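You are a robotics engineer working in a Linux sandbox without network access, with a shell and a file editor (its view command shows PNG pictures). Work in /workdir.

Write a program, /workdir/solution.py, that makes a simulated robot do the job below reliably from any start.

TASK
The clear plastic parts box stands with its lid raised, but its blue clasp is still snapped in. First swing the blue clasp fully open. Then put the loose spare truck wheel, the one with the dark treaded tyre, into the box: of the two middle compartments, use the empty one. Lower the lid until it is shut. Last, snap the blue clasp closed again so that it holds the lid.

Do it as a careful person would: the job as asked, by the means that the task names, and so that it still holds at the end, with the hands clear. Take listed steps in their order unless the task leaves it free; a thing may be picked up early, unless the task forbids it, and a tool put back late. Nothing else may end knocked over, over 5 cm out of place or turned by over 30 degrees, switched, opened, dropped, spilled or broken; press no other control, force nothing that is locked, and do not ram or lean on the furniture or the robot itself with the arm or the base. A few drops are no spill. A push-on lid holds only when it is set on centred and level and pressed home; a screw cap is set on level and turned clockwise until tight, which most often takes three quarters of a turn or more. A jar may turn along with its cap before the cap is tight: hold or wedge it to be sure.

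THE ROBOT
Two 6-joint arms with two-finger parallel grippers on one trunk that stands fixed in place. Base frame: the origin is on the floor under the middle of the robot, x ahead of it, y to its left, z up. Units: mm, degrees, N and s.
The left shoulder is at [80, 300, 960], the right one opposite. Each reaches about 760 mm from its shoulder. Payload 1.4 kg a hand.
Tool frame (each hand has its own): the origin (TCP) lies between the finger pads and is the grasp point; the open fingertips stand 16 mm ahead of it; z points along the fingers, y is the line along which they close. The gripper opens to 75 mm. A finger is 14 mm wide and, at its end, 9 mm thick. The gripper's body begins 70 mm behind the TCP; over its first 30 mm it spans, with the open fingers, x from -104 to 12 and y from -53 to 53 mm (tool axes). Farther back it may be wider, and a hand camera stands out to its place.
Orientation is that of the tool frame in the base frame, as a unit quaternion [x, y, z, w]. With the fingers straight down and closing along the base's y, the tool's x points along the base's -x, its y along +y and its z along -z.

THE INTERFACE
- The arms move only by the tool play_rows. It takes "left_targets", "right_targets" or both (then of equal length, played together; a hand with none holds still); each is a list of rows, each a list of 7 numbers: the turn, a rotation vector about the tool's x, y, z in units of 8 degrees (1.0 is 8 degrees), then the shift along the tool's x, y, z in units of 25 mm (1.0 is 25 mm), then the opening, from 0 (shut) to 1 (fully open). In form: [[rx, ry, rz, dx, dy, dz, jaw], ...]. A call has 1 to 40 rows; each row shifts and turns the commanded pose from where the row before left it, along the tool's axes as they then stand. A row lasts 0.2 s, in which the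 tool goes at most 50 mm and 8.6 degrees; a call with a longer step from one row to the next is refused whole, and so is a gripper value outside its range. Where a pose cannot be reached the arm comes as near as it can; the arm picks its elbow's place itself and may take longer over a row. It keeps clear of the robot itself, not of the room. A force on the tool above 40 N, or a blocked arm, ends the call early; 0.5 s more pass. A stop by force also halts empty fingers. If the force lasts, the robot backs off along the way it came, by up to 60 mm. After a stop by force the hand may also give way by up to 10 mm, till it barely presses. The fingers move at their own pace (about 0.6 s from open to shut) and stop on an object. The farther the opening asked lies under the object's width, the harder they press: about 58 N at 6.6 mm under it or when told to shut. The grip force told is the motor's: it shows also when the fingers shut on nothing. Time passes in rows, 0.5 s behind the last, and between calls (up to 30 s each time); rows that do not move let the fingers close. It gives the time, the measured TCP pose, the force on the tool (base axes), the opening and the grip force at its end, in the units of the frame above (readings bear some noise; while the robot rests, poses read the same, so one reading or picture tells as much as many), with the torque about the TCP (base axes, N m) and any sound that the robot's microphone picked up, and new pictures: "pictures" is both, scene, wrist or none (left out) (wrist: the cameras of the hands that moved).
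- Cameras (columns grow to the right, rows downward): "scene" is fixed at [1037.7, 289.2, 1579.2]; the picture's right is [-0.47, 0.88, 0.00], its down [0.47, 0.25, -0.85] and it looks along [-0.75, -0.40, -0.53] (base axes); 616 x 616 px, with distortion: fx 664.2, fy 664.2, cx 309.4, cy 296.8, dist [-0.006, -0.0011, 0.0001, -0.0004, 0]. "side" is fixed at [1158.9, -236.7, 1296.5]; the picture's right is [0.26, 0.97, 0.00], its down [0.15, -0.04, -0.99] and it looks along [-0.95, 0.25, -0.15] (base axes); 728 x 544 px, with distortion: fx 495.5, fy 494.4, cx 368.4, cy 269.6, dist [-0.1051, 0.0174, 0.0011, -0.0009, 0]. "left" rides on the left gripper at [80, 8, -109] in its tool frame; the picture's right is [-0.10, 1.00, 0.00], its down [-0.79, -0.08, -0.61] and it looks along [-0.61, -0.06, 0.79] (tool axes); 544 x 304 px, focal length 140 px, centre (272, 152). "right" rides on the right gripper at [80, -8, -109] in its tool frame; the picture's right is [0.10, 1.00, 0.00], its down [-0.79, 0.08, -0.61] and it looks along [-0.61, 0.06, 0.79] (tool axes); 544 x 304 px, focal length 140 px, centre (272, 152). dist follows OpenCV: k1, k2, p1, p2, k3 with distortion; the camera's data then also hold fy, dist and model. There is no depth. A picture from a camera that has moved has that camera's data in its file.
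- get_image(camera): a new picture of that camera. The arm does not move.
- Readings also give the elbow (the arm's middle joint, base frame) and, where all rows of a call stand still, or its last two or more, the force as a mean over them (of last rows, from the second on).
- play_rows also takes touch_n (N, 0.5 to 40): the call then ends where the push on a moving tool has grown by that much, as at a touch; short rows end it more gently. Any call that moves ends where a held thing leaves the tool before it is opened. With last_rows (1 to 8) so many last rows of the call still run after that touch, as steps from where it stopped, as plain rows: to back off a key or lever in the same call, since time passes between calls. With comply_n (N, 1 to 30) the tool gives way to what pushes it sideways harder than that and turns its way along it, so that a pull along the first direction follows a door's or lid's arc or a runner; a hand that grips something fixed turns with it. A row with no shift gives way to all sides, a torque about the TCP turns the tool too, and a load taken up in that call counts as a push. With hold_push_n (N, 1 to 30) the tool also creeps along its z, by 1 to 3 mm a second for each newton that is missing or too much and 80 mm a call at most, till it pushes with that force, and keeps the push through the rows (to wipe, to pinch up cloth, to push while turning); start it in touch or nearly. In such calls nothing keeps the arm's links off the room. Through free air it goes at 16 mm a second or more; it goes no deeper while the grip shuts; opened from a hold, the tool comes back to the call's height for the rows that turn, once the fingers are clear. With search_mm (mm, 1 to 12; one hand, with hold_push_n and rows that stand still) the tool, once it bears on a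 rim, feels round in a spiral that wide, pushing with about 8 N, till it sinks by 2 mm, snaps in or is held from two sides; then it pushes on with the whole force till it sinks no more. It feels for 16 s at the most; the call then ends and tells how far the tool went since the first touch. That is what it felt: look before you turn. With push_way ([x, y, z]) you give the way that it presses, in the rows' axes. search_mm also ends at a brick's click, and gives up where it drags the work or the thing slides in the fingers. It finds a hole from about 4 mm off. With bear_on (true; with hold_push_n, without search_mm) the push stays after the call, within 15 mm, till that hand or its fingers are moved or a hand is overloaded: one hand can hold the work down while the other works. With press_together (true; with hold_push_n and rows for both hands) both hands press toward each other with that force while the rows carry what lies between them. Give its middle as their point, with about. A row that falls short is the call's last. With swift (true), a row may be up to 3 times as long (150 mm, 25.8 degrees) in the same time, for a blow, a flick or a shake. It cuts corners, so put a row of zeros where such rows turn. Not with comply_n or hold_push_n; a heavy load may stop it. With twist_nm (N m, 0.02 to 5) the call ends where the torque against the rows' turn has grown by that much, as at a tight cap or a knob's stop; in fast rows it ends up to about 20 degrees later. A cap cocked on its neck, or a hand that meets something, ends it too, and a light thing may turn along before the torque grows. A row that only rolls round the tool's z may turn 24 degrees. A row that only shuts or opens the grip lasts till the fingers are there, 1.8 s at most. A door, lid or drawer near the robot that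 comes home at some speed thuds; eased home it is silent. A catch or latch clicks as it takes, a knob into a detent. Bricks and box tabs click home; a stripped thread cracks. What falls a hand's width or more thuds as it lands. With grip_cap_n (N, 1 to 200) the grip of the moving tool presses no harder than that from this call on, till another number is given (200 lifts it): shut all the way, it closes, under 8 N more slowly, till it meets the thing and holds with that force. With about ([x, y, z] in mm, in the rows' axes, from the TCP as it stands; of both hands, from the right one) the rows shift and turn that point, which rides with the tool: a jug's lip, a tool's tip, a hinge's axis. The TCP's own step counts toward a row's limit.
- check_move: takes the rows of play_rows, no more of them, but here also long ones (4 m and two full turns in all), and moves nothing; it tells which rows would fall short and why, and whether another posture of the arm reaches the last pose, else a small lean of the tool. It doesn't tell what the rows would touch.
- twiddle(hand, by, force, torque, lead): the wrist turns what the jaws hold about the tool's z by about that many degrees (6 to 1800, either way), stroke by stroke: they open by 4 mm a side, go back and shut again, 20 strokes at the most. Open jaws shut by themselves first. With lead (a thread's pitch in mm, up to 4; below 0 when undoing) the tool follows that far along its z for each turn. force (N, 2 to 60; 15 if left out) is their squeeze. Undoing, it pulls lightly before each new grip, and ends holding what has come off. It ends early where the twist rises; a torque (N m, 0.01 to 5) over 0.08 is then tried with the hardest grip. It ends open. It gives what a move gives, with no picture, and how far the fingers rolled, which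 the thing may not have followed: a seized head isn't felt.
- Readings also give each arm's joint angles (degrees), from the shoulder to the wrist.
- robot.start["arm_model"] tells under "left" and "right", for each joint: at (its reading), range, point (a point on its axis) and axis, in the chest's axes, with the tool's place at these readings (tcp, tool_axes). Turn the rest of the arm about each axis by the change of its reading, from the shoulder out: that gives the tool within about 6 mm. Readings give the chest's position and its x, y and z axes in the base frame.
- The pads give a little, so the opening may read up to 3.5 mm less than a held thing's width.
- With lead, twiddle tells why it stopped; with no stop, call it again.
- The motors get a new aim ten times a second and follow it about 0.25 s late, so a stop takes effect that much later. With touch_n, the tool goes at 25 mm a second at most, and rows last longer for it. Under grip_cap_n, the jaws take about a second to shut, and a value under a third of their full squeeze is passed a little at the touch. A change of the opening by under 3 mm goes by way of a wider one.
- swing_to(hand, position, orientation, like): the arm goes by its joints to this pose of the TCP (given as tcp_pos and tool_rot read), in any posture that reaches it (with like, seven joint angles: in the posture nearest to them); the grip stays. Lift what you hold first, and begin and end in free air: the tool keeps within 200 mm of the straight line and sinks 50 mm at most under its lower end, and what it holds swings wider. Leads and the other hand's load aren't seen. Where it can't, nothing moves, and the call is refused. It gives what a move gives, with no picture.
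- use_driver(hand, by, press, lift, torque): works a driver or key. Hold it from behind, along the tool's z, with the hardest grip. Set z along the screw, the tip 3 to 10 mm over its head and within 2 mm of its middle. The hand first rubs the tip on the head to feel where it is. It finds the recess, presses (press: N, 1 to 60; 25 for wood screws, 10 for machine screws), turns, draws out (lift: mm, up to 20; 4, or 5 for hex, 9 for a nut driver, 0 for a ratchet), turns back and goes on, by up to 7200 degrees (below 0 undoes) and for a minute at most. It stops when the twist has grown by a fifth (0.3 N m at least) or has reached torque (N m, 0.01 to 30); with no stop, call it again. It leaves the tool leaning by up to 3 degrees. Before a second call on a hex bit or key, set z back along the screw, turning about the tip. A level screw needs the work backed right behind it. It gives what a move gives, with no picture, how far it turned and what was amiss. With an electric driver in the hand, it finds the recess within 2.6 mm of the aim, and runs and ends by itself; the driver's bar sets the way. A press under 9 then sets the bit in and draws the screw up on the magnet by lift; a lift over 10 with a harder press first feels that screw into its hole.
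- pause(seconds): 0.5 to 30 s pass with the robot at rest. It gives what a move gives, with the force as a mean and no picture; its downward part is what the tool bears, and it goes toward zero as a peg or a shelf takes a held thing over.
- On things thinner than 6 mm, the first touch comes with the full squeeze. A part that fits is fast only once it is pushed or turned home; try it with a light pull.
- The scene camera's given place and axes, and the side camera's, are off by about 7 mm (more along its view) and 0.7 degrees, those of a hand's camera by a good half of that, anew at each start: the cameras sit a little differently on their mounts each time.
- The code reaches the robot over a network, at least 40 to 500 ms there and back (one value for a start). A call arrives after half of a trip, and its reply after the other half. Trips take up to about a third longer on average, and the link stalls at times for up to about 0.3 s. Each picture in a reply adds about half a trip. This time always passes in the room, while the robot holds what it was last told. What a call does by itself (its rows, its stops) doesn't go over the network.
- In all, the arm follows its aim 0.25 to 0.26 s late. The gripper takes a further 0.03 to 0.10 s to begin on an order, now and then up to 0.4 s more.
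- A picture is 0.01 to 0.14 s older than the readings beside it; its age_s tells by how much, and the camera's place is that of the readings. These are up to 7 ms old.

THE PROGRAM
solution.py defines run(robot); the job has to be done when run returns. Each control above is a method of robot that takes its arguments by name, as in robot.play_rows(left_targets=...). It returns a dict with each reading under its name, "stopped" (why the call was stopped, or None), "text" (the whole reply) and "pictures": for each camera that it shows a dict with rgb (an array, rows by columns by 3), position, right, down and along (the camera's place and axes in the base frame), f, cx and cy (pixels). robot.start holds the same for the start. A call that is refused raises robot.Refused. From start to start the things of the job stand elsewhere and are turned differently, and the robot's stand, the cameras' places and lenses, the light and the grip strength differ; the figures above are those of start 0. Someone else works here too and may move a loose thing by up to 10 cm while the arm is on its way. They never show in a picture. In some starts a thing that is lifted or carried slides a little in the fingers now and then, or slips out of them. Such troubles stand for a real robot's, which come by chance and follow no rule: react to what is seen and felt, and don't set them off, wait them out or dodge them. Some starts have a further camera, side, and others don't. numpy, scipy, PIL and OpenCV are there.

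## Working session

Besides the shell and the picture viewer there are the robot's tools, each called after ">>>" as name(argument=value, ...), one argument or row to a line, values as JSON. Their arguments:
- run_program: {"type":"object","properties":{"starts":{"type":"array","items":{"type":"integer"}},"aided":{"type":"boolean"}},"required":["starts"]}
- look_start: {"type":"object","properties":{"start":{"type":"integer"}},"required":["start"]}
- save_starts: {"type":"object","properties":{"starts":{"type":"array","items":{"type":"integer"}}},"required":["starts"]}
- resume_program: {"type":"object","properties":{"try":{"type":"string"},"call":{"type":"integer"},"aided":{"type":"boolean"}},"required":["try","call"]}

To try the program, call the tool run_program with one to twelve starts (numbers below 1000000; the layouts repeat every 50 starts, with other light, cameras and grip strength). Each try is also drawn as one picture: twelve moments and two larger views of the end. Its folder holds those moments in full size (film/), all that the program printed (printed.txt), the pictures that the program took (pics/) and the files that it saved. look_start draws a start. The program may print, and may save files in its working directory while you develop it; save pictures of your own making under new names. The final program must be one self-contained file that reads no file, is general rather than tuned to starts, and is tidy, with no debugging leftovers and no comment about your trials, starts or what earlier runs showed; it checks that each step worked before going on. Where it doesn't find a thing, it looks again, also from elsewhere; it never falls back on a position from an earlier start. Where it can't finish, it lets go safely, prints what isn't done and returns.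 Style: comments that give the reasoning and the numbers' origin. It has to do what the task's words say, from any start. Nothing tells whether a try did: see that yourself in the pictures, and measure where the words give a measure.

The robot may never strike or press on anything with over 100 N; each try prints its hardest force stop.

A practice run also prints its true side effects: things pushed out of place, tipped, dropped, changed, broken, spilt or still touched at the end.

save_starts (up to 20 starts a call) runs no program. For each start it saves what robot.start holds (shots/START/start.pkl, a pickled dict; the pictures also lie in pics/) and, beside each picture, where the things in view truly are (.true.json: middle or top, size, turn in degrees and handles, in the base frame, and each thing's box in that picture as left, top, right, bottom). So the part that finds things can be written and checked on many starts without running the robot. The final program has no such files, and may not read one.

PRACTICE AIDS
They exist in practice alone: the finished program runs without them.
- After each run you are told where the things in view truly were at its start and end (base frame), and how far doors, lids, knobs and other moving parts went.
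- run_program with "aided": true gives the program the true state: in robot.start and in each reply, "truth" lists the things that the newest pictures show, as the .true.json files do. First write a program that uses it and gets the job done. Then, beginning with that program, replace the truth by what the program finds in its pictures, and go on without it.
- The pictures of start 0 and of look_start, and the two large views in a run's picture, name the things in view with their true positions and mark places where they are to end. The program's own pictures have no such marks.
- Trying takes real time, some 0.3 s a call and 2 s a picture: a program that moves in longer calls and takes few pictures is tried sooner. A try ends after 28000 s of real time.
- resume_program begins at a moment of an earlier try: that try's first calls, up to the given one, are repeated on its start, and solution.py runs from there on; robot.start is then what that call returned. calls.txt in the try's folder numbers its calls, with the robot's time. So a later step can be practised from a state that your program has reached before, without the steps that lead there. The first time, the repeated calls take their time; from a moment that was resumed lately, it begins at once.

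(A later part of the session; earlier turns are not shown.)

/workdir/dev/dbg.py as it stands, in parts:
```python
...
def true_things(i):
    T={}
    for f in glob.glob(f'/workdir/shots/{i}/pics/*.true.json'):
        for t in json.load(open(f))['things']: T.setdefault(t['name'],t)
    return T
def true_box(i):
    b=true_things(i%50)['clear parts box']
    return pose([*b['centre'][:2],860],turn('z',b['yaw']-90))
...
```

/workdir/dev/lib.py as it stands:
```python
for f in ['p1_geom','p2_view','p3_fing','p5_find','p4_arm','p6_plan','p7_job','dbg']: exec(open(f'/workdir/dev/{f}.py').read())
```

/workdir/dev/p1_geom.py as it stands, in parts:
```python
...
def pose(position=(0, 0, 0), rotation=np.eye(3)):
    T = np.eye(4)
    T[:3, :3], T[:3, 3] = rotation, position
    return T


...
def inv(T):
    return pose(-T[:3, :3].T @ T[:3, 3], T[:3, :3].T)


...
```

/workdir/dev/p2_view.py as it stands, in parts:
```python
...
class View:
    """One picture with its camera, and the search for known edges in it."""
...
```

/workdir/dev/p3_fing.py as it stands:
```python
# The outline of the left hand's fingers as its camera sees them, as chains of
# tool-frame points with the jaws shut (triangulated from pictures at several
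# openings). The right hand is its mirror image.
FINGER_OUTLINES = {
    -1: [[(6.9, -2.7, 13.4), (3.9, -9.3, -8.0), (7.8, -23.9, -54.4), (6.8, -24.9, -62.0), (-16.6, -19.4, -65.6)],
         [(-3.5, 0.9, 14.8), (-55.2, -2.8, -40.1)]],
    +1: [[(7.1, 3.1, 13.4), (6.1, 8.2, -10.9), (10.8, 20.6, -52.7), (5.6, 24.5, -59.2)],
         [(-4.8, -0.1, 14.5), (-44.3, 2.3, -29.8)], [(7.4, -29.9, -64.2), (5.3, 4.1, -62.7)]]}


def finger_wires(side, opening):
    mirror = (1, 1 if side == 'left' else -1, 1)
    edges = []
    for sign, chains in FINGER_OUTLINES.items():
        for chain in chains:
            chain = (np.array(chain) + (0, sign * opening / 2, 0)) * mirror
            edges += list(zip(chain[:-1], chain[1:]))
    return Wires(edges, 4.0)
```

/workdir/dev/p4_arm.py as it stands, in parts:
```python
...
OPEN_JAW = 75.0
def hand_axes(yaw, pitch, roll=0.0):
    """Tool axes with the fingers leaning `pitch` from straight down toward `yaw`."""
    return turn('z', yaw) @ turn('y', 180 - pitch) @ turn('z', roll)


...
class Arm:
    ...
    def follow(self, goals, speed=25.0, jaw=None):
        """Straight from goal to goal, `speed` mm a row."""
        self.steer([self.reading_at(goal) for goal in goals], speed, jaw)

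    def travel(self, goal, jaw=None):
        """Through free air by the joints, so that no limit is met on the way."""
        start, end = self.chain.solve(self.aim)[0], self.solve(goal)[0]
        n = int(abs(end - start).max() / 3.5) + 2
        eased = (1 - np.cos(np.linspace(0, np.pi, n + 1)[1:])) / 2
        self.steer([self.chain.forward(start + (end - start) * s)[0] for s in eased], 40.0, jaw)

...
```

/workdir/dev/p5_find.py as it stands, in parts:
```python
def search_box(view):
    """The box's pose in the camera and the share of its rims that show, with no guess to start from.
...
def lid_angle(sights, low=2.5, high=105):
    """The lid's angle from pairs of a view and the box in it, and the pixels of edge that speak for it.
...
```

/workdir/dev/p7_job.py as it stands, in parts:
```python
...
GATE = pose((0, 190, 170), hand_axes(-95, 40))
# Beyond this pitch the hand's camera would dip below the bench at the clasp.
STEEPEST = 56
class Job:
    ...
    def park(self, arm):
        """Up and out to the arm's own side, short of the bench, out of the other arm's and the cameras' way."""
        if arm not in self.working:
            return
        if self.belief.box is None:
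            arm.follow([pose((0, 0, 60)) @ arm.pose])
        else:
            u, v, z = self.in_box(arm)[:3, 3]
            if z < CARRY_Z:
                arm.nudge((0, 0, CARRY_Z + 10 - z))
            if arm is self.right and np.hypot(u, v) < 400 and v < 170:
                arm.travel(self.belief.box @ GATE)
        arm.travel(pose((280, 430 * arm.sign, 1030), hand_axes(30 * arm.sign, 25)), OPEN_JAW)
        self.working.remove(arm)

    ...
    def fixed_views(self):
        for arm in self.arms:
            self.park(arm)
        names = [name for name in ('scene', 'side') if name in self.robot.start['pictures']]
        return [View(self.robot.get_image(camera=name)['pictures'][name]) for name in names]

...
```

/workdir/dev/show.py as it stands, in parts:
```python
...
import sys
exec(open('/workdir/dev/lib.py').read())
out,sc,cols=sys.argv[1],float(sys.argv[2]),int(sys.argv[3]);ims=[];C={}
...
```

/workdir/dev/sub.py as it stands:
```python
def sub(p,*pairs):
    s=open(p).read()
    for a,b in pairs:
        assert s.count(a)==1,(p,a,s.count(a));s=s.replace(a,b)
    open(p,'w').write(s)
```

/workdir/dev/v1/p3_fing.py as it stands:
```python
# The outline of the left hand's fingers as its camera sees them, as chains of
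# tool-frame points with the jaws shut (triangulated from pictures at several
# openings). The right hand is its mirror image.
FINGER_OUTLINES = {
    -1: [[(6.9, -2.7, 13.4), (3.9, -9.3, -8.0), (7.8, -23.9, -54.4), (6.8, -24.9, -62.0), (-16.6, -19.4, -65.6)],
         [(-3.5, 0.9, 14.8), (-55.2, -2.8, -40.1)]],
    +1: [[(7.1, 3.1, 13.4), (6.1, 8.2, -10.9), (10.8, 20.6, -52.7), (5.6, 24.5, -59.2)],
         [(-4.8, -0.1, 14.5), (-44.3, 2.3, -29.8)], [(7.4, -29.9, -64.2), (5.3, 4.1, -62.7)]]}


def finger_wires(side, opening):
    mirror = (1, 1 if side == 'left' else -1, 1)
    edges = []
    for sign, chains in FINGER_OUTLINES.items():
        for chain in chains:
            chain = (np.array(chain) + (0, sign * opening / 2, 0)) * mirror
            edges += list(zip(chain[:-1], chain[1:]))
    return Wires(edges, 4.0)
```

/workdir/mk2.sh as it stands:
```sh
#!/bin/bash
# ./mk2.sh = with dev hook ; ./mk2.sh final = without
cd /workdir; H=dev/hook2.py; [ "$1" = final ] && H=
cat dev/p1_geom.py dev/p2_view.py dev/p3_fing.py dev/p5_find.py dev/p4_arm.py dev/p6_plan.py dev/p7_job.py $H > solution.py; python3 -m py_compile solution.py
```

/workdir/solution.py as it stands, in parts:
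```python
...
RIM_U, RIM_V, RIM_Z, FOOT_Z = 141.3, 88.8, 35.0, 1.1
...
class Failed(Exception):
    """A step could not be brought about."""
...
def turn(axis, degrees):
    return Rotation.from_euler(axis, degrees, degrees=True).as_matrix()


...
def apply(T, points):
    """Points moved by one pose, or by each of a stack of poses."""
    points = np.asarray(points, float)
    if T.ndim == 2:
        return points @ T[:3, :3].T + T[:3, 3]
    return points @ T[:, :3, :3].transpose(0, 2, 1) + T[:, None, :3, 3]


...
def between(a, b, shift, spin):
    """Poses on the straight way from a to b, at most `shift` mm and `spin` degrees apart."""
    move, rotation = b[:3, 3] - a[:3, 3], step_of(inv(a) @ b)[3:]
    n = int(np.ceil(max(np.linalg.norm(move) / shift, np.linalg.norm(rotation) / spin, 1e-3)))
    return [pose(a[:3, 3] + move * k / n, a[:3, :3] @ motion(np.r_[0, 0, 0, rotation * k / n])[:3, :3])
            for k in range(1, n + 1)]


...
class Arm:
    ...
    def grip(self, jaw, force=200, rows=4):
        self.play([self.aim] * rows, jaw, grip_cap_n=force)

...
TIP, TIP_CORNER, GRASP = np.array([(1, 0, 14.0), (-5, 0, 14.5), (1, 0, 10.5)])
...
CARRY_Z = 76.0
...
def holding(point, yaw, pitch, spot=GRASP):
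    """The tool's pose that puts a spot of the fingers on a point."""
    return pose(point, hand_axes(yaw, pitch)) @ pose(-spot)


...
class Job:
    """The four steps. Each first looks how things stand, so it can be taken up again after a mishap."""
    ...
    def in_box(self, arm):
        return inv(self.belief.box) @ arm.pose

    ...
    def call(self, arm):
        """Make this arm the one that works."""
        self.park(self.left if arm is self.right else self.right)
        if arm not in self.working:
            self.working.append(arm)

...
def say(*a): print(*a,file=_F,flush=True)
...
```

View /workdir/tmp/a.png

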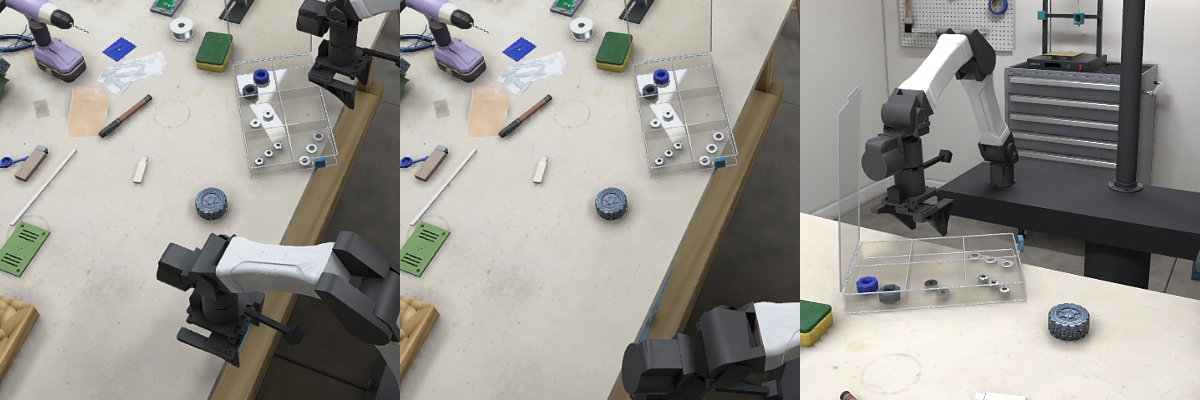

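```bash
cd /workdir && python3 - <<'E'
import pickle,glob
exec(open('/workdir/dev/lib.py').read())
L=pickle.load(open(f'runs/017_start5035/log.pkl','rb'))
for a,b in ((L[0],L[0]),(L[5],L[6])):
    S=[]
    for r,n in ((a,'scene'),(b,'side')):
        v=View(r['pictures'][n]);S.append((v,search_box(v)[0]))
    print(lid_angle(S))
exec(open('dev/sub.py').read())
sub('dev/p7_job.py',
 ("""            arm.follow([pose((0, 0, 60)) @ arm.pose])
""","""            # Up and straight back first: the hand may stand right beside the raised lid.
            raised = pose((0, 0, 60)) @ arm.pose
            arm.follow([raised, pose((PARK[0] - raised[0, 3], 0, 0)) @ raised])
"""),
 ("arm.travel(pose((280, 430 * arm.sign, 1030), hand_axes(30 * arm.sign, 25)), OPEN_JAW)","arm.travel(pose(PARK * (1, arm.sign, 1), hand_axes(30 * arm.sign, 25)), OPEN_JAW)"),
 ("""# Beyond this pitch""","""# Where the left hand waits, short of the bench; the right one waits opposite.
PARK = np.array([280, 430, 1030])
# Beyond this pitch"""),
 ('''"""Up and out to the arm's own side, short of the bench, out of the other arm's and the cameras' way."""''','''"""Up and out to the arm's own side, out of the other arm's and the cameras' way."""'''))
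E
cat tmp/sim.py | head -70
```

```text
(np.float64(85.5), np.float64(238.5422430733889))
(np.float64(87.0), np.float64(265.6791966823029))
# kinematic dry run: checks reach and clearance of every commanded row
exec(open('dev/lib.py').read())
import sys,time
class Sim:
    Refused=KeyError
    def __init__(s,i):
        s.start=pickle.load(open(f'shots/{i}/start.pkl','rb'));s.r=dict(s.start);s.B=true_box(i);s.C={h:Chain(s.start,h) for h in('left','right')};s.log={}
    def play_rows(s,**k):
        h='left' if 'left_targets' in k else 'right';T=read_pose(s.r,h);Ts=[]
        for row in k[h+'_targets']:
            T=T@motion(np.r_[np.array(row[3:6])*25,np.array(row[:3])*8]);Ts.append(T)
        st=[f.name for f in traceback.extract_stack() if f.name in vars(Job) or f.name=='travel'];tag='.'.join(st[-2:])+h[0]
        m=min(s.C[h].solve(t)[1] for t in Ts[::-2]);c=clearance(inv(s.B)@np.array(Ts),row[6]*75,s.job.lid or 0).min()
        o=s.log.get(tag,(999,999));s.log[tag]=(min(o[0],m),min(o[1],c))
        s.r.update({h+'_tcp_pos':T[:3,3],h+'_tool_rot':Rotation.from_matrix(T[:3,:3]).as_quat(),'stopped':None,h+'_gripper_width':max(row[6]*75,s.held)})
        return s.r
import traceback
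ALL={}
for i in map(int,sys.argv[1:]):
    s=Sim(i);j=s.job=Job(s);s.held=0;W=[apply(inv(s.B),true_things(i)['spare truck wheel']['centre'])*(1,1,0)];cl=[0]
    for a in j.arms: j.park(a)
    j.belief.restart(s.B);j.compartment=COMPARTMENTS[0];Arm.view=lambda a:None;Belief.observe=lambda *a:True;j.lid=85.;lid=[85.];W[0][2]=13.5
    lid_angle=lambda *a:(85,99);clasp_angle=lambda *a:(cl[0],1);j.lid_in=lambda s:lid[0];fit_wheel=lambda *a:(np.eye(4),0)
    def swing(a,by,*r): s.held=22;x=Job.swing_clasp(j,a,by,*r);s.held=0;cl[0]=min(70,a+by);return x
    def push(a): Job.push_clasp(j,a);cl[0]=0;return True
    def ease(a): Job.ease_lid_down(j,a);lid[0]=0.
    j.swing_clasp=swing;j.push_clasp=push;j.has_wheel=lambda a:True;j.ease_lid_down=ease
    j.wheel_near=lambda *a:W[0]
    def fw():
        for a in j.arms: j.park(a)
        return W[0]
    j.find_wheel=fw;plans=[]
    def down(arm,yaw,pitch,p): Job.set_down(j,arm,yaw,pitch,p);W[0]=np.r_[p[:2],13.5];plans.append(f'{arm.side[0]} p{pitch} y{yaw:.0f} {p}')
    j.set_down=down;t=time.time()
    try: j.open_clasp();j.stow_wheel();j.lower_lid();j.snap_clasp();j.clear_hands();res=''
    except Failed as e: res=str(e)
    print(i,s.B[:2,3],j.clasp_lean(),plans,res,round(time.time()-t))
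    for k,v in s.log.items(): ALL.setdefault(k,[]).append((*v,i))
for k,v in ALL.items(): print(k,'margin %.0f (%d)'%min((a,c) for a,b,c in v),'clear %.0f (%d)'%min((b,c) for a,b,c in v))
```

```bash
cd /workdir && cat > dev/hook3.py <<'E'

# ---- fault injection (dev only): fault = start // 1000
import os
FAULT=int(os.getcwd().split('start')[-1])//1000;ONCE=set()
def once(k):
    if k in ONCE: return False
    ONCE.add(k);say('INJECT',k);return True
_sd=Job.set_down
def sd(j,arm,yaw,pitch,point,*r):
    into=abs(point[0])<RIM_U
    if FAULT in(1,2,3,9,10) and (into or FAULT==1) and once('drop'):
        here=j.in_box(arm);end=holding((*point[:2],CARRY_Z),yaw,pitch);way=between(here,end,3,2)
        stop={1:999,2:95,3:-99,9:141,10:50}[FAULT]
        k=next((i for i,T in enumerate(way) if apply(T,GRASP)[0]<=stop),len(way)-1)
        if k: arm.follow([j.belief.box@way[k]],18)
        arm.grip(75);arm.grip(0,35,6);raise Failed('injected drop')
    if FAULT==8 and into and once('box'):
        arm.follow([j.belief.box@holding((*point[:2],CARRY_Z),yaw,pitch)],18);j.belief.box=j.belief.box@pose((90,-20,0))
    return _sd(j,arm,yaw,pitch,point,*r)
Job.set_down=sd
_fwh=Job.find_wheel
Job.find_wheel=lambda j:_fwh(j)+(np.array([70,-70,0]) if FAULT==4 and once('wheel') else 0)
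_ca=Job.carry
def ca(j,arm,wheel,start,*r):
    if FAULT==5 and once('late'): wheel=wheel+turn('z',start)@(0,25,0)
    return _ca(j,arm,wheel,start,*r)
Job.carry=ca
_oc=Job.open_clasp
def oc(j):
    if FAULT==6 and once('box'): j.belief.box=j.belief.box@pose((-92,-15,0),turn('z',3))
    _oc(j)
Job.open_clasp=oc
_ll=Job.lower_lid
def ll(j):
    if FAULT==7 and once('box'): j.call(j.right);j.belief.box=j.belief.box@pose((60,70,0),turn('z',-8))
    _ll(j)
Job.lower_lid=ll
E
python3 tmp/sim.py 35 46 24 2>&1 | tail -22 | cut -c1-150; ./mk2.sh; cat dev/hook3.py >> solution.py
```

```text
open_clasp.swing_claspl margin 22 (35) clear -1 (24)
hover.travell margin 41 (35) clear 49 (35)
stow_wheel.hoverl margin 43 (35) clear 46 (35)
stow_wheel.carryl margin 42 (35) clear 8 (35)
carry.lowerl margin 52 (35) clear 8 (35)
carry.set_downl margin 45 (35) clear 59 (35)
set_down.lowerl margin 55 (35) clear 10 (35)
look.travelr margin 20 (46) clear 35 (24)
hover.travelr margin 33 (35) clear 43 (35)
stow_wheel.hoverr margin 36 (35) clear 19 (35)
stow_wheel.carryr margin 35 (35) clear 6 (24)
carry.lowerr margin 44 (35) clear 6 (35)
carry.set_downr margin 39 (35) clear 33 (46)
set_down.lowerr margin 49 (24) clear 16 (24)
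fork_lid.travelr margin 26 (46) clear 47 (24)
lower_lid.fork_lidr margin 26 (46) clear 13 (35)
ease_lid_down.lead_lidr margin 26 (46) clear 0 (24)
lower_lid.ease_lid_downr margin 19 (46) clear 6 (24)
lean_over_clasp.travell margin 21 (35) clear 53 (35)
snap_clasp.swing_claspl margin 18 (35) clear 0 (24)
snap_clasp.push_claspl margin 50 (24) clear 0 (24)
clear_handsl margin 20 (35) clear 53 (24)
```

>>> run_program(
  starts=[1045,2047,3049,4035,5030,6008,7029,8018,9031,10043],
  aided=true,
)

```text
start 1045: the program ran to its end; ended at 360 s after 168 calls; force stops 0; side effects: none; picture: runs/018_start1045/film.png
truly, at the start (base frame, mm): parts box clasp middle [407.0, 79.0, 891.0], turned to 0.0 degrees (shut 0.0, open 70.0); spare truck wheel middle [479.0, 212.0, 874.0], turned 25.0 degrees; middle right compartment top [492.0, -48.0, 863.0], turned -148.0 degrees; parts box lid middle [600.0, -136.0, 1042.0], turned to 85.0 degrees (shut 0.0, open 105.0); nut middle [529.0, 105.0, 868.0], turned -147.0 degrees; washer middle [444.0, 67.0, 865.0], turned -147.0 degrees; nut middle [518.0, 80.0, 868.0], turned -122.0 degrees; nut middle [508.0, 54.0, 868.0], turned -97.0 degrees; washer middle [441.0, 33.0, 865.0], turned -147.0 degrees; blue spare wheel hub middle [616.0, -106.0, 873.0], turned -127.0 degrees; washer middle [439.0, -2.0, 865.0], turned -147.0 degrees; clear parts box middle [530.0, -24.0, 878.0], turned -148.0 degrees; ball bearing middle [562.0, -16.0, 867.0], turned -147.0 degrees; grey spare wheel hub middle [621.0, -56.0, 873.0], turned -147.0 degrees; ball bearing middle [576.0, 17.0, 867.0], turned -147.0 degrees; failed grey print with shifted layers middle [706.0, 481.0, 867.0], turned 164.0 degrees
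truly, at the end (base frame, mm): parts box clasp middle [412.0, 79.0, 891.0], turned to 0.0 degrees (shut 0.0, open 70.0); spare truck wheel middle [508.0, -55.0, 878.0], turned 27.0 degrees; middle right compartment top [496.0, -49.0, 863.0], turned -148.0 degrees; parts box lid middle [533.0, -24.0, 898.0], turned to -0.0 degrees (shut 0.0, open 105.0); washer middle [448.0, 66.0, 865.0], turned -147.0 degrees; nut middle [533.0, 104.0, 868.0], turned -147.0 degrees; failed grey print with shifted layers middle [706.0, 481.0, 867.0], turned 164.0 degrees
truly, parts that move: parts box clasp turns from 0 (shut) to 70 (open) degrees: 0 at the start, 0 to 70 on the way, 0 at the end; parts box lid turns from 0 (shut) to 105 (open) degrees: 85 at the start, -0 to 85 on the way, -0 at the end
Trying to put the wheel into its compartment: injected drop.
Done.

start 2047: the program ran to its end; ended at 216 s after 61 calls; force stops 0; side effects: none; picture: runs/018_start2047/film.png
truly, at the start (base frame, mm): parts box clasp middle [439.0, 103.0, 891.0], turned to 0.0 degrees (shut 0.0, open 70.0); spare truck wheel middle [580.0, 270.0, 874.0], turned 17.0 degrees; middle right compartment top [524.0, -24.0, 863.0], turned -148.0 degrees; parts box lid middle [632.0, -112.0, 1042.0], turned to 85.0 degrees (shut 0.0, open 105.0); washer middle [476.0, 91.0, 865.0], turned -147.0 degrees; nut middle [561.0, 129.0, 868.0], turned -147.0 degrees; nut middle [550.0, 104.0, 868.0], turned -122.0 degrees; washer middle [473.0, 57.0, 865.0], turned -147.0 degrees; nut middle [540.0, 78.0, 868.0], turned -97.0 degrees; washer middle [471.0, 22.0, 865.0], turned -147.0 degrees; blue spare wheel hub middle [648.0, -82.0, 873.0], turned -127.0 degrees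; ball bearing middle [608.0, 41.0, 867.0], turned -147.0 degrees; clear parts box middle [562.0, 0.0, 878.0], turned -148.0 degrees; sponge middle [745.0, -300.0, 876.0]; ball bearing middle [594.0, 8.0, 867.0], turned -147.0 degrees; grey spare wheel hub middle [653.0, -32.0, 873.0], turned -147.0 degrees
truly, at the end (base frame, mm): parts box clasp middle [436.0, 106.0, 879.0], turned to 70.0 degrees (shut 0.0, open 70.0); spare truck wheel middle [547.0, 104.0, 886.0], turned 17.0 degrees; middle right compartment top [524.0, -24.0, 863.0], turned -148.0 degrees; parts box lid middle [631.0, -112.0, 1042.0], turned to 84.8 degrees (shut 0.0, open 105.0); washer middle [475.0, 91.0, 865.0], turned -146.0 degrees; nut middle [560.0, 129.0, 868.0], turned -146.0 degrees
truly, parts that move: parts box clasp turns from 0 (shut) to 70 (open) degrees: 0 at the start, 0 to 70 on the way, 70 at the end; parts box lid turns from 0 (shut) to 105 (open) degrees: 85 at the start, 84.8 to 85 on the way, 84.8 at the end
Trying to put the wheel into its compartment: injected drop.
Trying to put the wheel into its compartment: the wheel is out of reach.
Trying to put the wheel into its compartment: the wheel is out of reach.
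Trying to put the wheel into its compartment: the wheel is out of reach.
Not done: put the wheel into its compartment; shut the lid; snap the clasp closed.

start 3049: the program ran to its end; ended at 332 s after 81 calls; force stops 0; side effects: none; picture: runs/018_start3049/film.png
truly, at the start (base frame, mm): parts box clasp middle [457.0, 66.0, 891.0], turned to 0.0 degrees (shut 0.0, open 70.0); spare truck wheel middle [694.0, 255.0, 874.0], turned 85.0 degrees; middle right compartment top [542.0, -61.0, 863.0], turned -148.0 degrees; parts box lid middle [650.0, -149.0, 1042.0], turned to 85.0 degrees (shut 0.0, open 105.0); washer middle [494.0, 54.0, 865.0], turned -147.0 degrees; nut middle [579.0, 92.0, 868.0], turned -147.0 degrees; nut middle [568.0, 67.0, 868.0], turned -122.0 degrees; washer middle [491.0, 20.0, 865.0], turned -147.0 degrees; washer middle [489.0, -15.0, 865.0], turned -147.0 degrees; nut middle [558.0, 41.0, 868.0], turned -97.0 degrees; clear parts box middle [580.0, -37.0, 878.0], turned -148.0 degrees; blue spare wheel hub middle [666.0, -119.0, 873.0], turned -127.0 degrees; ball bearing middle [612.0, -29.0, 867.0], turned -147.0 degrees; grey spare wheel hub middle [671.0, -69.0, 873.0], turned -147.0 degrees; ball bearing middle [626.0, 4.0, 867.0], turned -147.0 degrees; sponge middle [795.0, -300.0, 876.0]
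truly, at the end (base frame, mm): parts box clasp middle [458.0, 67.0, 879.0], turned to 70.0 degrees (shut 0.0, open 70.0); spare truck wheel middle [563.0, -54.0, 894.0], turned 88.0 degrees; middle right compartment top [545.0, -64.0, 863.0], turned -148.0 degrees; parts box lid middle [651.0, -151.0, 1042.0], turned to 84.2 degrees (shut 0.0, open 105.0)
truly, parts that move: parts box clasp turns from 0 (shut) to 70 (open) degrees: 0 at the start, 0 to 70 on the way, 70 at the end; parts box lid turns from 0 (shut) to 105 (open) degrees: 85 at the start, 84.2 to 85 on the way, 84.2 at the end
Trying to put the wheel into its compartment: injected drop.
Trying to put the wheel into its compartment: the wheel is out of reach.
Trying to put the wheel into its compartment: the wheel is out of reach.
Trying to put the wheel into its compartment: the wheel is out of reach.
Not done: put the wheel into its compartment; shut the lid; snap the clasp closed.

start 4035: the program ran to its end; ended at 359 s after 152 calls; force stops 0; side effects: none; picture: runs/018_start4035/film.png
truly, at the start (base frame, mm): parts box clasp middle [407.0, -86.0, 891.0], turned to 0.0 degrees (shut 0.0, open 70.0); spare truck wheel middle [574.0, 68.0, 874.0], turned 70.0 degrees; middle right compartment top [492.0, -213.0, 863.0], turned -148.0 degrees; parts box lid middle [600.0, -301.0, 1042.0], turned to 85.0 degrees (shut 0.0, open 105.0); washer middle [439.0, -167.0, 865.0], turned -147.0 degrees; clear parts box middle [530.0, -189.0, 878.0], turned -148.0 degrees; washer middle [441.0, -132.0, 865.0], turned -147.0 degrees; ball bearing middle [562.0, -181.0, 867.0], turned -147.0 degrees; washer middle [444.0, -98.0, 865.0], turned -147.0 degrees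; blue spare wheel hub middle [616.0, -271.0, 873.0], turned -127.0 degrees; nut middle [508.0, -111.0, 868.0], turned -97.0 degrees; ball bearing middle [576.0, -148.0, 867.0], turned -147.0 degrees; grey spare wheel hub middle [621.0, -221.0, 873.0], turned -147.0 degrees; nut middle [518.0, -85.0, 868.0], turned -122.0 degrees; nut middle [529.0, -60.0, 868.0], turned -147.0 degrees; sponge middle [745.0, -300.0, 876.0]
truly, at the end (base frame, mm): parts box clasp middle [404.0, -87.0, 891.0], turned to 0.0 degrees (shut 0.0, open 70.0); spare truck wheel middle [497.0, -214.0, 878.0], turned 22.0 degrees; middle right compartment top [490.0, -213.0, 863.0], turned -147.0 degrees; parts box lid middle [527.0, -187.0, 898.0], turned to -0.0 degrees (shut 0.0, open 105.0); washer middle [438.0, -167.0, 865.0], turned -146.0 degrees; washer middle [440.0, -133.0, 865.0], turned -146.0 degrees; clear parts box middle [528.0, -189.0, 878.0], turned -147.0 degrees; blue spare wheel hub middle [616.0, -270.0, 873.0], turned -126.0 degrees; washer middle [441.0, -98.0, 865.0], turned -146.0 degrees; ball bearing middle [560.0, -180.0, 867.0], turned -146.0 degrees; nut middle [506.0, -110.0, 868.0], turned -96.0 degrees; grey spare wheel hub middle [619.0, -220.0, 873.0], turned -146.0 degrees; ball bearing middle [574.0, -147.0, 867.0], turned -146.0 degrees
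truly, parts that move: parts box clasp turns from 0 (shut) to 70 (open) degrees: 0 at the start, 0 to 70 on the way, 0 at the end; parts box lid turns from 0 (shut) to 105 (open) degrees: 85 at the start, -0 to 85.8 on the way, -0 at the end
Done.

start 5030: the program ran to its end; ended at 414 s after 165 calls; force stops 0; side effects: none; picture: runs/018_start5030/film.png
truly, at the start (base frame, mm): parts box clasp middle [407.0, 6.0, 891.0], turned to 0.0 degrees (shut 0.0, open 70.0); spare truck wheel middle [559.0, 168.0, 874.0], turned -41.0 degrees; middle right compartment top [492.0, -121.0, 863.0], turned -148.0 degrees; parts box lid middle [600.0, -209.0, 1042.0], turned to 85.0 degrees (shut 0.0, open 105.0); washer middle [439.0, -75.0, 865.0], turned -147.0 degrees; clear parts box middle [530.0, -97.0, 878.0], turned -148.0 degrees; blue spare wheel hub middle [616.0, -179.0, 873.0], turned -127.0 degrees; washer middle [441.0, -40.0, 865.0], turned -147.0 degrees; ball bearing middle [562.0, -89.0, 867.0], turned -147.0 degrees; grey spare wheel hub middle [621.0, -129.0, 873.0], turned -147.0 degrees; washer middle [444.0, -6.0, 865.0], turned -147.0 degrees; nut middle [529.0, 32.0, 868.0], turned -147.0 degrees; ball bearing middle [576.0, -56.0, 867.0], turned -147.0 degrees; nut middle [508.0, -19.0, 868.0], turned -97.0 degrees; nut middle [518.0, 7.0, 868.0], turned -122.0 degrees; sponge middle [745.0, -300.0, 876.0]
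truly, at the end (base frame, mm): parts box clasp middle [410.0, 9.0, 891.0], turned to 0.0 degrees (shut 0.0, open 70.0); spare truck wheel middle [498.0, -120.0, 878.0], turned -48.0 degrees; middle right compartment top [494.0, -119.0, 863.0], turned -149.0 degrees; parts box lid middle [531.0, -93.0, 898.0], turned to -0.0 degrees (shut 0.0, open 105.0); washer middle [441.0, -73.0, 865.0], turned -147.0 degrees; clear parts box middle [532.0, -95.0, 878.0], turned -149.0 degrees; blue spare wheel hub middle [617.0, -178.0, 873.0], turned -127.0 degrees; washer middle [443.0, -38.0, 865.0], turned -147.0 degrees
truly, parts that move: parts box clasp turns from 0 (shut) to 70 (open) degrees: 0 at the start, 0 to 70 on the way, 0 at the end; parts box lid turns from 0 (shut) to 105 (open) degrees: 85 at the start, -0 to 85 on the way, -0 at the end
Trying to put the wheel into its compartment: the fingers missed the wheel.
Done.

start 6008: the program ran to its end; ended at 358 s after 147 calls; force stops 0; side effects: none; picture: runs/018_start6008/film.png
truly, at the start (base frame, mm): parts box clasp middle [453.0, 53.0, 891.0], turned to 0.0 degrees (shut 0.0, open 70.0); spare truck wheel middle [519.0, 243.0, 874.0], turned -64.0 degrees; middle right compartment top [538.0, -74.0, 863.0], turned -148.0 degrees; parts box lid middle [646.0, -162.0, 1042.0], turned to 85.0 degrees (shut 0.0, open 105.0); washer middle [490.0, 41.0, 865.0], turned -147.0 degrees; washer middle [485.0, -28.0, 865.0], turned -147.0 degrees; nut middle [575.0, 79.0, 868.0], turned -147.0 degrees; nut middle [564.0, 54.0, 868.0], turned -122.0 degrees; clear parts box middle [576.0, -50.0, 878.0], turned -148.0 degrees; washer middle [487.0, 7.0, 865.0], turned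 -147.0 degrees; blue spare wheel hub middle [662.0, -132.0, 873.0], turned -127.0 degrees; nut middle [554.0, 28.0, 868.0], turned -97.0 degrees; ball bearing middle [608.0, -42.0, 867.0], turned -147.0 degrees; grey spare wheel hub middle [667.0, -82.0, 873.0], turned -147.0 degrees; sponge middle [745.0, -350.0, 876.0]; ball bearing middle [622.0, -9.0, 867.0], turned -147.0 degrees
truly, at the end (base frame, mm): parts box clasp middle [461.0, 44.0, 891.0], turned to 0.0 degrees (shut 0.0, open 70.0); spare truck wheel middle [548.0, -86.0, 878.0], turned -92.0 degrees; middle right compartment top [546.0, -83.0, 863.0], turned -148.0 degrees; parts box lid middle [583.0, -58.0, 898.0], turned to -0.0 degrees (shut 0.0, open 105.0)
truly, parts that move: parts box clasp turns from 0 (shut) to 70 (open) degrees: 0 at the start, 0 to 70 on the way, 0 at the end; parts box lid turns from 0 (shut) to 105 (open) degrees: 85 at the start, -0 to 85 on the way, -0 at the end
Done.

start 7029: the program ran to its end; ended at 320 s after 164 calls; force stops 0; side effects: none; picture: runs/018_start7029/film.png
truly, at the start (base frame, mm): parts box clasp middle [407.0, 191.0, 891.0], turned to 0.0 degrees (shut 0.0, open 70.0); spare truck wheel middle [533.0, 359.0, 874.0], turned -76.0 degrees; middle right compartment top [492.0, 64.0, 863.0], turned -148.0 degrees; parts box lid middle [600.0, -24.0, 1042.0], turned to 85.0 degrees (shut 0.0, open 105.0); washer middle [444.0, 179.0, 865.0], turned -147.0 degrees; nut middle [529.0, 217.0, 868.0], turned -147.0 degrees; washer middle [441.0, 145.0, 865.0], turned -147.0 degrees; nut middle [518.0, 192.0, 868.0], turned -122.0 degrees; nut middle [508.0, 166.0, 868.0], turned -97.0 degrees; washer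 middle [439.0, 110.0, 865.0], turned -147.0 degrees; ball bearing middle [576.0, 129.0, 867.0], turned -147.0 degrees; clear parts box middle [530.0, 88.0, 878.0], turned -148.0 degrees; ball bearing middle [562.0, 96.0, 867.0], turned -147.0 degrees; grey spare wheel hub middle [621.0, 56.0, 873.0], turned -147.0 degrees; white USB test lamp middle [747.0, 319.0, 864.0], turned 105.0 degrees; sponge middle [745.0, -250.0, 876.0]
truly, at the end (base frame, mm): parts box clasp middle [408.0, 188.0, 891.0], turned to 0.0 degrees (shut 0.0, open 70.0); spare truck wheel middle [499.0, 64.0, 878.0], turned -83.0 degrees; middle right compartment top [495.0, 62.0, 863.0], turned -147.0 degrees; parts box lid middle [531.0, 88.0, 898.0], turned to -0.0 degrees (shut 0.0, open 105.0); washer middle [445.0, 177.0, 865.0], turned -146.0 degrees; nut middle [530.0, 215.0, 868.0], turned -146.0 degrees; washer middle [443.0, 143.0, 865.0], turned -146.0 degrees; nut middle [520.0, 190.0, 868.0], turned -121.0 degrees; nut middle [510.0, 164.0, 868.0], turned -96.0 degrees; washer middle [442.0, 108.0, 865.0], turned -146.0 degrees; ball bearing middle [578.0, 128.0, 867.0], turned -146.0 degrees; clear parts box middle [533.0, 86.0, 878.0], turned -147.0 degrees
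truly, parts that move: parts box clasp turns from 0 (shut) to 70 (open) degrees: 0 at the start, 0 to 70 on the way, 0 at the end; parts box lid turns from 0 (shut) to 105 (open) degrees: 85 at the start, -0 to 85 on the way, -0 at the end
Done.

start 8018: the program ran to its end; ended at 312 s after 147 calls; force stops 0; side effects: none; picture: runs/018_start8018/film.png
truly, at the start (base frame, mm): parts box clasp middle [407.0, 59.0, 891.0], turned to 0.0 degrees (shut 0.0, open 70.0); spare truck wheel middle [470.0, 260.0, 874.0], turned -21.0 degrees; middle right compartment top [492.0, -68.0, 863.0], turned -148.0 degrees; parts box lid middle [600.0, -156.0, 1042.0], turned to 85.0 degrees (shut 0.0, open 105.0); nut middle [529.0, 85.0, 868.0], turned -147.0 degrees; washer middle [444.0, 47.0, 865.0], turned -147.0 degrees; nut middle [518.0, 60.0, 868.0], turned -122.0 degrees; blue spare wheel hub middle [616.0, -126.0, 873.0], turned -127.0 degrees; washer middle [439.0, -22.0, 865.0], turned -147.0 degrees; nut middle [508.0, 34.0, 868.0], turned -97.0 degrees; clear parts box middle [530.0, -44.0, 878.0], turned -148.0 degrees; washer middle [441.0, 13.0, 865.0], turned -147.0 degrees; ball bearing middle [562.0, -36.0, 867.0], turned -147.0 degrees; grey spare wheel hub middle [621.0, -76.0, 873.0], turned -147.0 degrees; ball bearing middle [576.0, -3.0, 867.0], turned -147.0 degrees; failed grey print with shifted layers middle [706.0, 481.0, 867.0], turned 164.0 degrees
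truly, at the end (base frame, mm): parts box clasp middle [415.0, 61.0, 891.0], turned to 0.0 degrees (shut 0.0, open 70.0); spare truck wheel middle [509.0, -70.0, 878.0], turned -28.0 degrees; middle right compartment top [498.0, -67.0, 863.0], turned -149.0 degrees; parts box lid middle [535.0, -42.0, 898.0], turned to -0.0 degrees (shut 0.0, open 105.0); washer middle [450.0, 48.0, 865.0], turned -147.0 degrees; nut middle [535.0, 84.0, 868.0], turned -147.0 degrees; failed grey print with shifted layers middle [706.0, 481.0, 867.0], turned 164.0 degrees
truly, parts that move: parts box clasp turns from 0 (shut) to 70 (open) degrees: 0 at the start, 0 to 70 on the way, 0 at the end; parts box lid turns from 0 (shut) to 105 (open) degrees: 85 at the start, -0 to 85 on the way, -0 at the end
Done.

start 9031: the program ran to its end; ended at 401 s after 175 calls; force stops 0; side effects: none; picture: runs/018_start9031/film.png
truly, at the start (base frame, mm): parts box clasp middle [407.0, 131.0, 891.0], turned to 0.0 degrees (shut 0.0, open 70.0); spare truck wheel middle [533.0, 401.0, 874.0], turned 83.0 degrees; middle right compartment top [492.0, 4.0, 863.0], turned -148.0 degrees; parts box lid middle [600.0, -84.0, 1042.0], turned to 85.0 degrees (shut 0.0, open 105.0); washer middle [444.0, 119.0, 865.0], turned -147.0 degrees; nut middle [529.0, 157.0, 868.0], turned -147.0 degrees; nut middle [518.0, 132.0, 868.0], turned -122.0 degrees; washer middle [441.0, 85.0, 865.0], turned -147.0 degrees; nut middle [508.0, 106.0, 868.0], turned -97.0 degrees; washer middle [439.0, 50.0, 865.0], turned -147.0 degrees; ball bearing middle [576.0, 69.0, 867.0], turned -147.0 degrees; clear parts box middle [530.0, 28.0, 878.0], turned -148.0 degrees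; ball bearing middle [562.0, 36.0, 867.0], turned -147.0 degrees; blue spare wheel hub middle [616.0, -54.0, 873.0], turned -127.0 degrees; sponge middle [745.0, -300.0, 876.0]; white USB test lamp middle [747.0, 259.0, 864.0], turned 105.0 degrees
truly, at the end (base frame, mm): parts box clasp middle [414.0, 137.0, 891.0], turned to 0.0 degrees (shut 0.0, open 70.0); spare truck wheel middle [499.0, 8.0, 878.0], turned 110.0 degrees; middle right compartment top [495.0, 7.0, 863.0], turned -150.0 degrees; parts box lid middle [532.0, 32.0, 898.0], turned to -0.0 degrees (shut 0.0, open 105.0); washer middle [449.0, 124.0, 865.0], turned -148.0 degrees; nut middle [535.0, 159.0, 868.0], turned -148.0 degrees; washer middle [446.0, 89.0, 865.0], turned -148.0 degrees; nut middle [524.0, 134.0, 868.0], turned -123.0 degrees; nut middle [514.0, 109.0, 868.0], turned -98.0 degrees; washer middle [443.0, 55.0, 865.0], turned -148.0 degrees
truly, parts that move: parts box clasp turns from 0 (shut) to 70 (open) degrees: 0 at the start, 0 to 70 on the way, 0 at the end; parts box lid turns from 0 (shut) to 105 (open) degrees: 85 at the start, -0 to 85 on the way, -0 at the end
Trying to put the wheel into its compartment: injected drop.
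Done.

start 10043: the program ran to its end; ended at 241 s after 75 calls; force stops 0; side effects: none; picture: runs/018_start10043/film.png
truly, at the start (base frame, mm): parts box clasp middle [407.0, 10.0, 891.0], turned to 0.0 degrees (shut 0.0, open 70.0); spare truck wheel middle [550.0, 187.0, 874.0], turned 66.0 degrees; middle right compartment top [492.0, -117.0, 863.0], turned -148.0 degrees; parts box lid middle [600.0, -205.0, 1042.0], turned to 85.0 degrees (shut 0.0, open 105.0); washer middle [439.0, -71.0, 865.0], turned -147.0 degrees; clear parts box middle [530.0, -93.0, 878.0], turned -148.0 degrees; blue spare wheel hub middle [616.0, -175.0, 873.0], turned -127.0 degrees; washer middle [441.0, -36.0, 865.0], turned -147.0 degrees; ball bearing middle [562.0, -85.0, 867.0], turned -147.0 degrees; grey spare wheel hub middle [621.0, -125.0, 873.0], turned -147.0 degrees; nut middle [529.0, 36.0, 868.0], turned -147.0 degrees; washer middle [444.0, -2.0, 865.0], turned -147.0 degrees; ball bearing middle [576.0, -52.0, 867.0], turned -147.0 degrees; nut middle [508.0, -15.0, 868.0], turned -97.0 degrees; nut middle [518.0, 11.0, 868.0], turned -122.0 degrees; sponge middle [745.0, -300.0, 876.0]
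truly, at the end (base frame, mm): parts box clasp middle [408.0, 11.0, 879.0], turned to 70.0 degrees (shut 0.0, open 70.0); spare truck wheel middle [536.0, 1.0, 885.0], turned 29.0 degrees; middle right compartment top [495.0, -120.0, 863.0], turned -148.0 degrees; parts box lid middle [601.0, -207.0, 1042.0], turned to 84.3 degrees (shut 0.0, open 105.0); washer middle [442.0, -74.0, 865.0], turned -147.0 degrees; clear parts box middle [533.0, -96.0, 878.0], turned -148.0 degrees; blue spare wheel hub middle [619.0, -178.0, 873.0], turned -127.0 degrees
truly, parts that move: parts box clasp turns from 0 (shut) to 70 (open) degrees: 0 at the start, 0 to 70 on the way, 70 at the end; parts box lid turns from 0 (shut) to 105 (open) degrees: 85 at the start, 84.3 to 85 on the way, 84.3 at the end
Trying to put the wheel into its compartment: injected drop.
Trying to put the wheel into its compartment: the wheel is out of reach.
Trying to put the wheel into its compartment: the wheel is out of reach.
Trying to put the wheel into its compartment: the wheel is out of reach.
Not done: put the wheel into its compartment; shut the lid; snap the clasp closed.
```

```bash
cd /workdir; cat > tmp/wm.py <<'E'
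import glob,re,pickle,sys
exec(open('/workdir/dev/lib.py').read())
out=[];sl=[]
for d in sorted(glob.glob('/workdir/runs/01[3-9]*')+glob.glob('/workdir/runs/02*')):
    try: t=open(d+'/dbg.txt').read()
    except Exception: continue
    s=int(d.split('start')[-1]);B=true_box(s%50);w=apply(inv(B),true_things(s%50)['spare truck wheel']['centre'])
    m=re.search(r' carry \(. \[([^\]]*)\]',t)
    if not m: continue
    p=np.array(m.group(1).split(),float)
    out.append('%d:%.0f'%(s,np.linalg.norm((p-w)[:2])))
    for m in re.finditer(r'grip \(. 0 35 6\).*\n(?:.*obs.*\n)+\d+ fit_wheel d \[([^\]]*)\] (\S+)',t):
        x=np.array(m.group(1).split(),float)
        if np.linalg.norm(x[:3])>3.5: sl.append('%d:%s %s'%(s,x,m.group(2)))
print(' '.join(out));print('\n'.join(sl))
E
python3 tmp/wm.py
```

```text
1:3 14:5 25:3 4:4 5:6 17:8 3:10 32:2 4:3 46:6 48:11 5:7 9:2 108:4 110:5 111:8 113:9 116:1 118:9 119:3 123:10 126:9 127:2 128:4 129:3 130:3 131:4 133:3 134:3 170:2 172:2 174:1 12038:3 20039:4 31040:5 44041:11 5035:2 57042:5 68043:4 7036:4 79044:2 9037:1 1045:9 4035:6 5030:13 6008:13 7029:2 8018:6 9031:224
1:[ 4.5 -0.5 -0.7 -0.7  1.1] 0.81
25:[-12.3  -3.3  11.2  -1.3   9.2] 0.54
5:[-0.3  0.8  4.2  0.5  5.2] 0.56
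3:[4.7 0.5 1.3 0.  3.2] 0.65
48:[ 4.5  0.1  1.  -0.8  1.9] 0.67
9:[ 3.6  0.2 -1.4  0.6  4.8] 0.79
9:[ 3.3  0.2 -1.5 -0.3  4.6] 0.67
108:[ 4.2  0.1 -1.9  1.1  3.1] 0.77
113:[-7.1 -0.9  0.7 -0.7  4.2] 0.58
119:[-4.4  0.8  4.   2.7  5.2] 0.60
127:[5.1 1.5 1.  3.4 3.8] 0.67
128:[ 4.  -0.1 -1.9 -0.6  3.4] 0.60
130:[ 4.7  0.2 -2.4  1.2  4.1] 0.71
134:[  4.8  -0.5 -11.3  -0.4   3.7] 0.54
12038:[ 2.   0.5 -4.5 -3.6  1.4] 0.52
31040:[ 6.2  1.5 -1.   0.2 -0.3] 0.58
5035:[ 2.7 -0.4 -5.9  0.1  4.1] 0.77
57042:[ 4.4  1.  -0.9 -0.7 -0.1] 0.71
68043:[ 2.9  0.4 -3.6  1.5  4.2] 0.67
7036:[ 6.8  1.4 -2.1 -1.1 -0.7] 0.67
6008:[ 3.7  0.1 -3.3 -3.2  6. ] 0.67
9031:[-0.   0.3 -4.7  0.7  2.8] 0.77
```

```bash
cd /workdir && cat > tmp/held.py <<'E'
import glob,re,pickle,sys
exec(open('/workdir/dev/lib.py').read())
ims=[]
for d in sys.argv[1:]:
    d=glob.glob('/workdir/runs/'+d)[0];t=open(d+'/dbg.txt').read();L=pickle.load(open(d+'/log.pkl','rb'))
    m=list(re.finditer(r'grip \((.) 0 35 6\).*\n(?:.*obs.*\n)+(\d+) fit_wheel d \[([^\]]*)\] (\S+)',t))[-1]
    side={'L':'left','R':'right'}[m.group(1)];r=L[int(m.group(2))];c=re.search(r' carry .*',t[m.end():]).group(0)
    print(d[-12:],m.group(3),m.group(4),c[:80])
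    im=cv2.resize(r['pictures'][side]['rgb'][20:170,190:350],None,fx=2.5,fy=2.5,interpolation=cv2.INTER_CUBIC);cv2.putText(im,d.split('start')[-1],(5,20),0,0.7,(255,255,0),2);ims.append(im)
rows=[np.hstack(ims[i:i+3]) for i in range(0,len(ims),3)]
cv2.imwrite('/workdir/tmp/a.png',np.vstack(rows)[...,::-1])
E
python3 tmp/held.py 016_start134 016_start133 015_start108 015_start113 015_start118 013_start25
```

```text
016_start134   4.8  -0.5 -11.3  -0.4   3.7 0.54  carry (L [ 291.1 -118.3   14.5] -126 45 -145 [-7.5 41.9 36. ]) -> None 
016_start133  2.7 -0.3  1.9  0.3  6.4 0.54  carry (L [ 268.8 -195.8   14. ] -124 45 -145 [-7.5 41.9 36. ]) -> None 
015_start108  4.2  0.1 -1.9  1.1  3.1 0.77  carry (L [ 279.6 -110.8   15.3] -129 45 -145 [-7.5 41.9 36. ]) -> None 
015_start113 -7.1 -0.9  0.7 -0.7  4.2 0.58  carry (L [ 241.9 -269.3   15.8] -110 40 -123 [-5.  39.4 27. ]) -> None 
015_start118 -0.2  0.2  0.3  0.2  3.5 0.69  carry (L [ 296.3 -104.9   13.6] -127 40 -132 [-7.5 39.4 27. ]) -> None 
/013_start25 -12.3  -3.3  11.2  -1.3   9.2 0.54  carry (R [198.7 -84.3  13.7] -85 35 -125 [-5.  39.4 24. ]) -> None 
```

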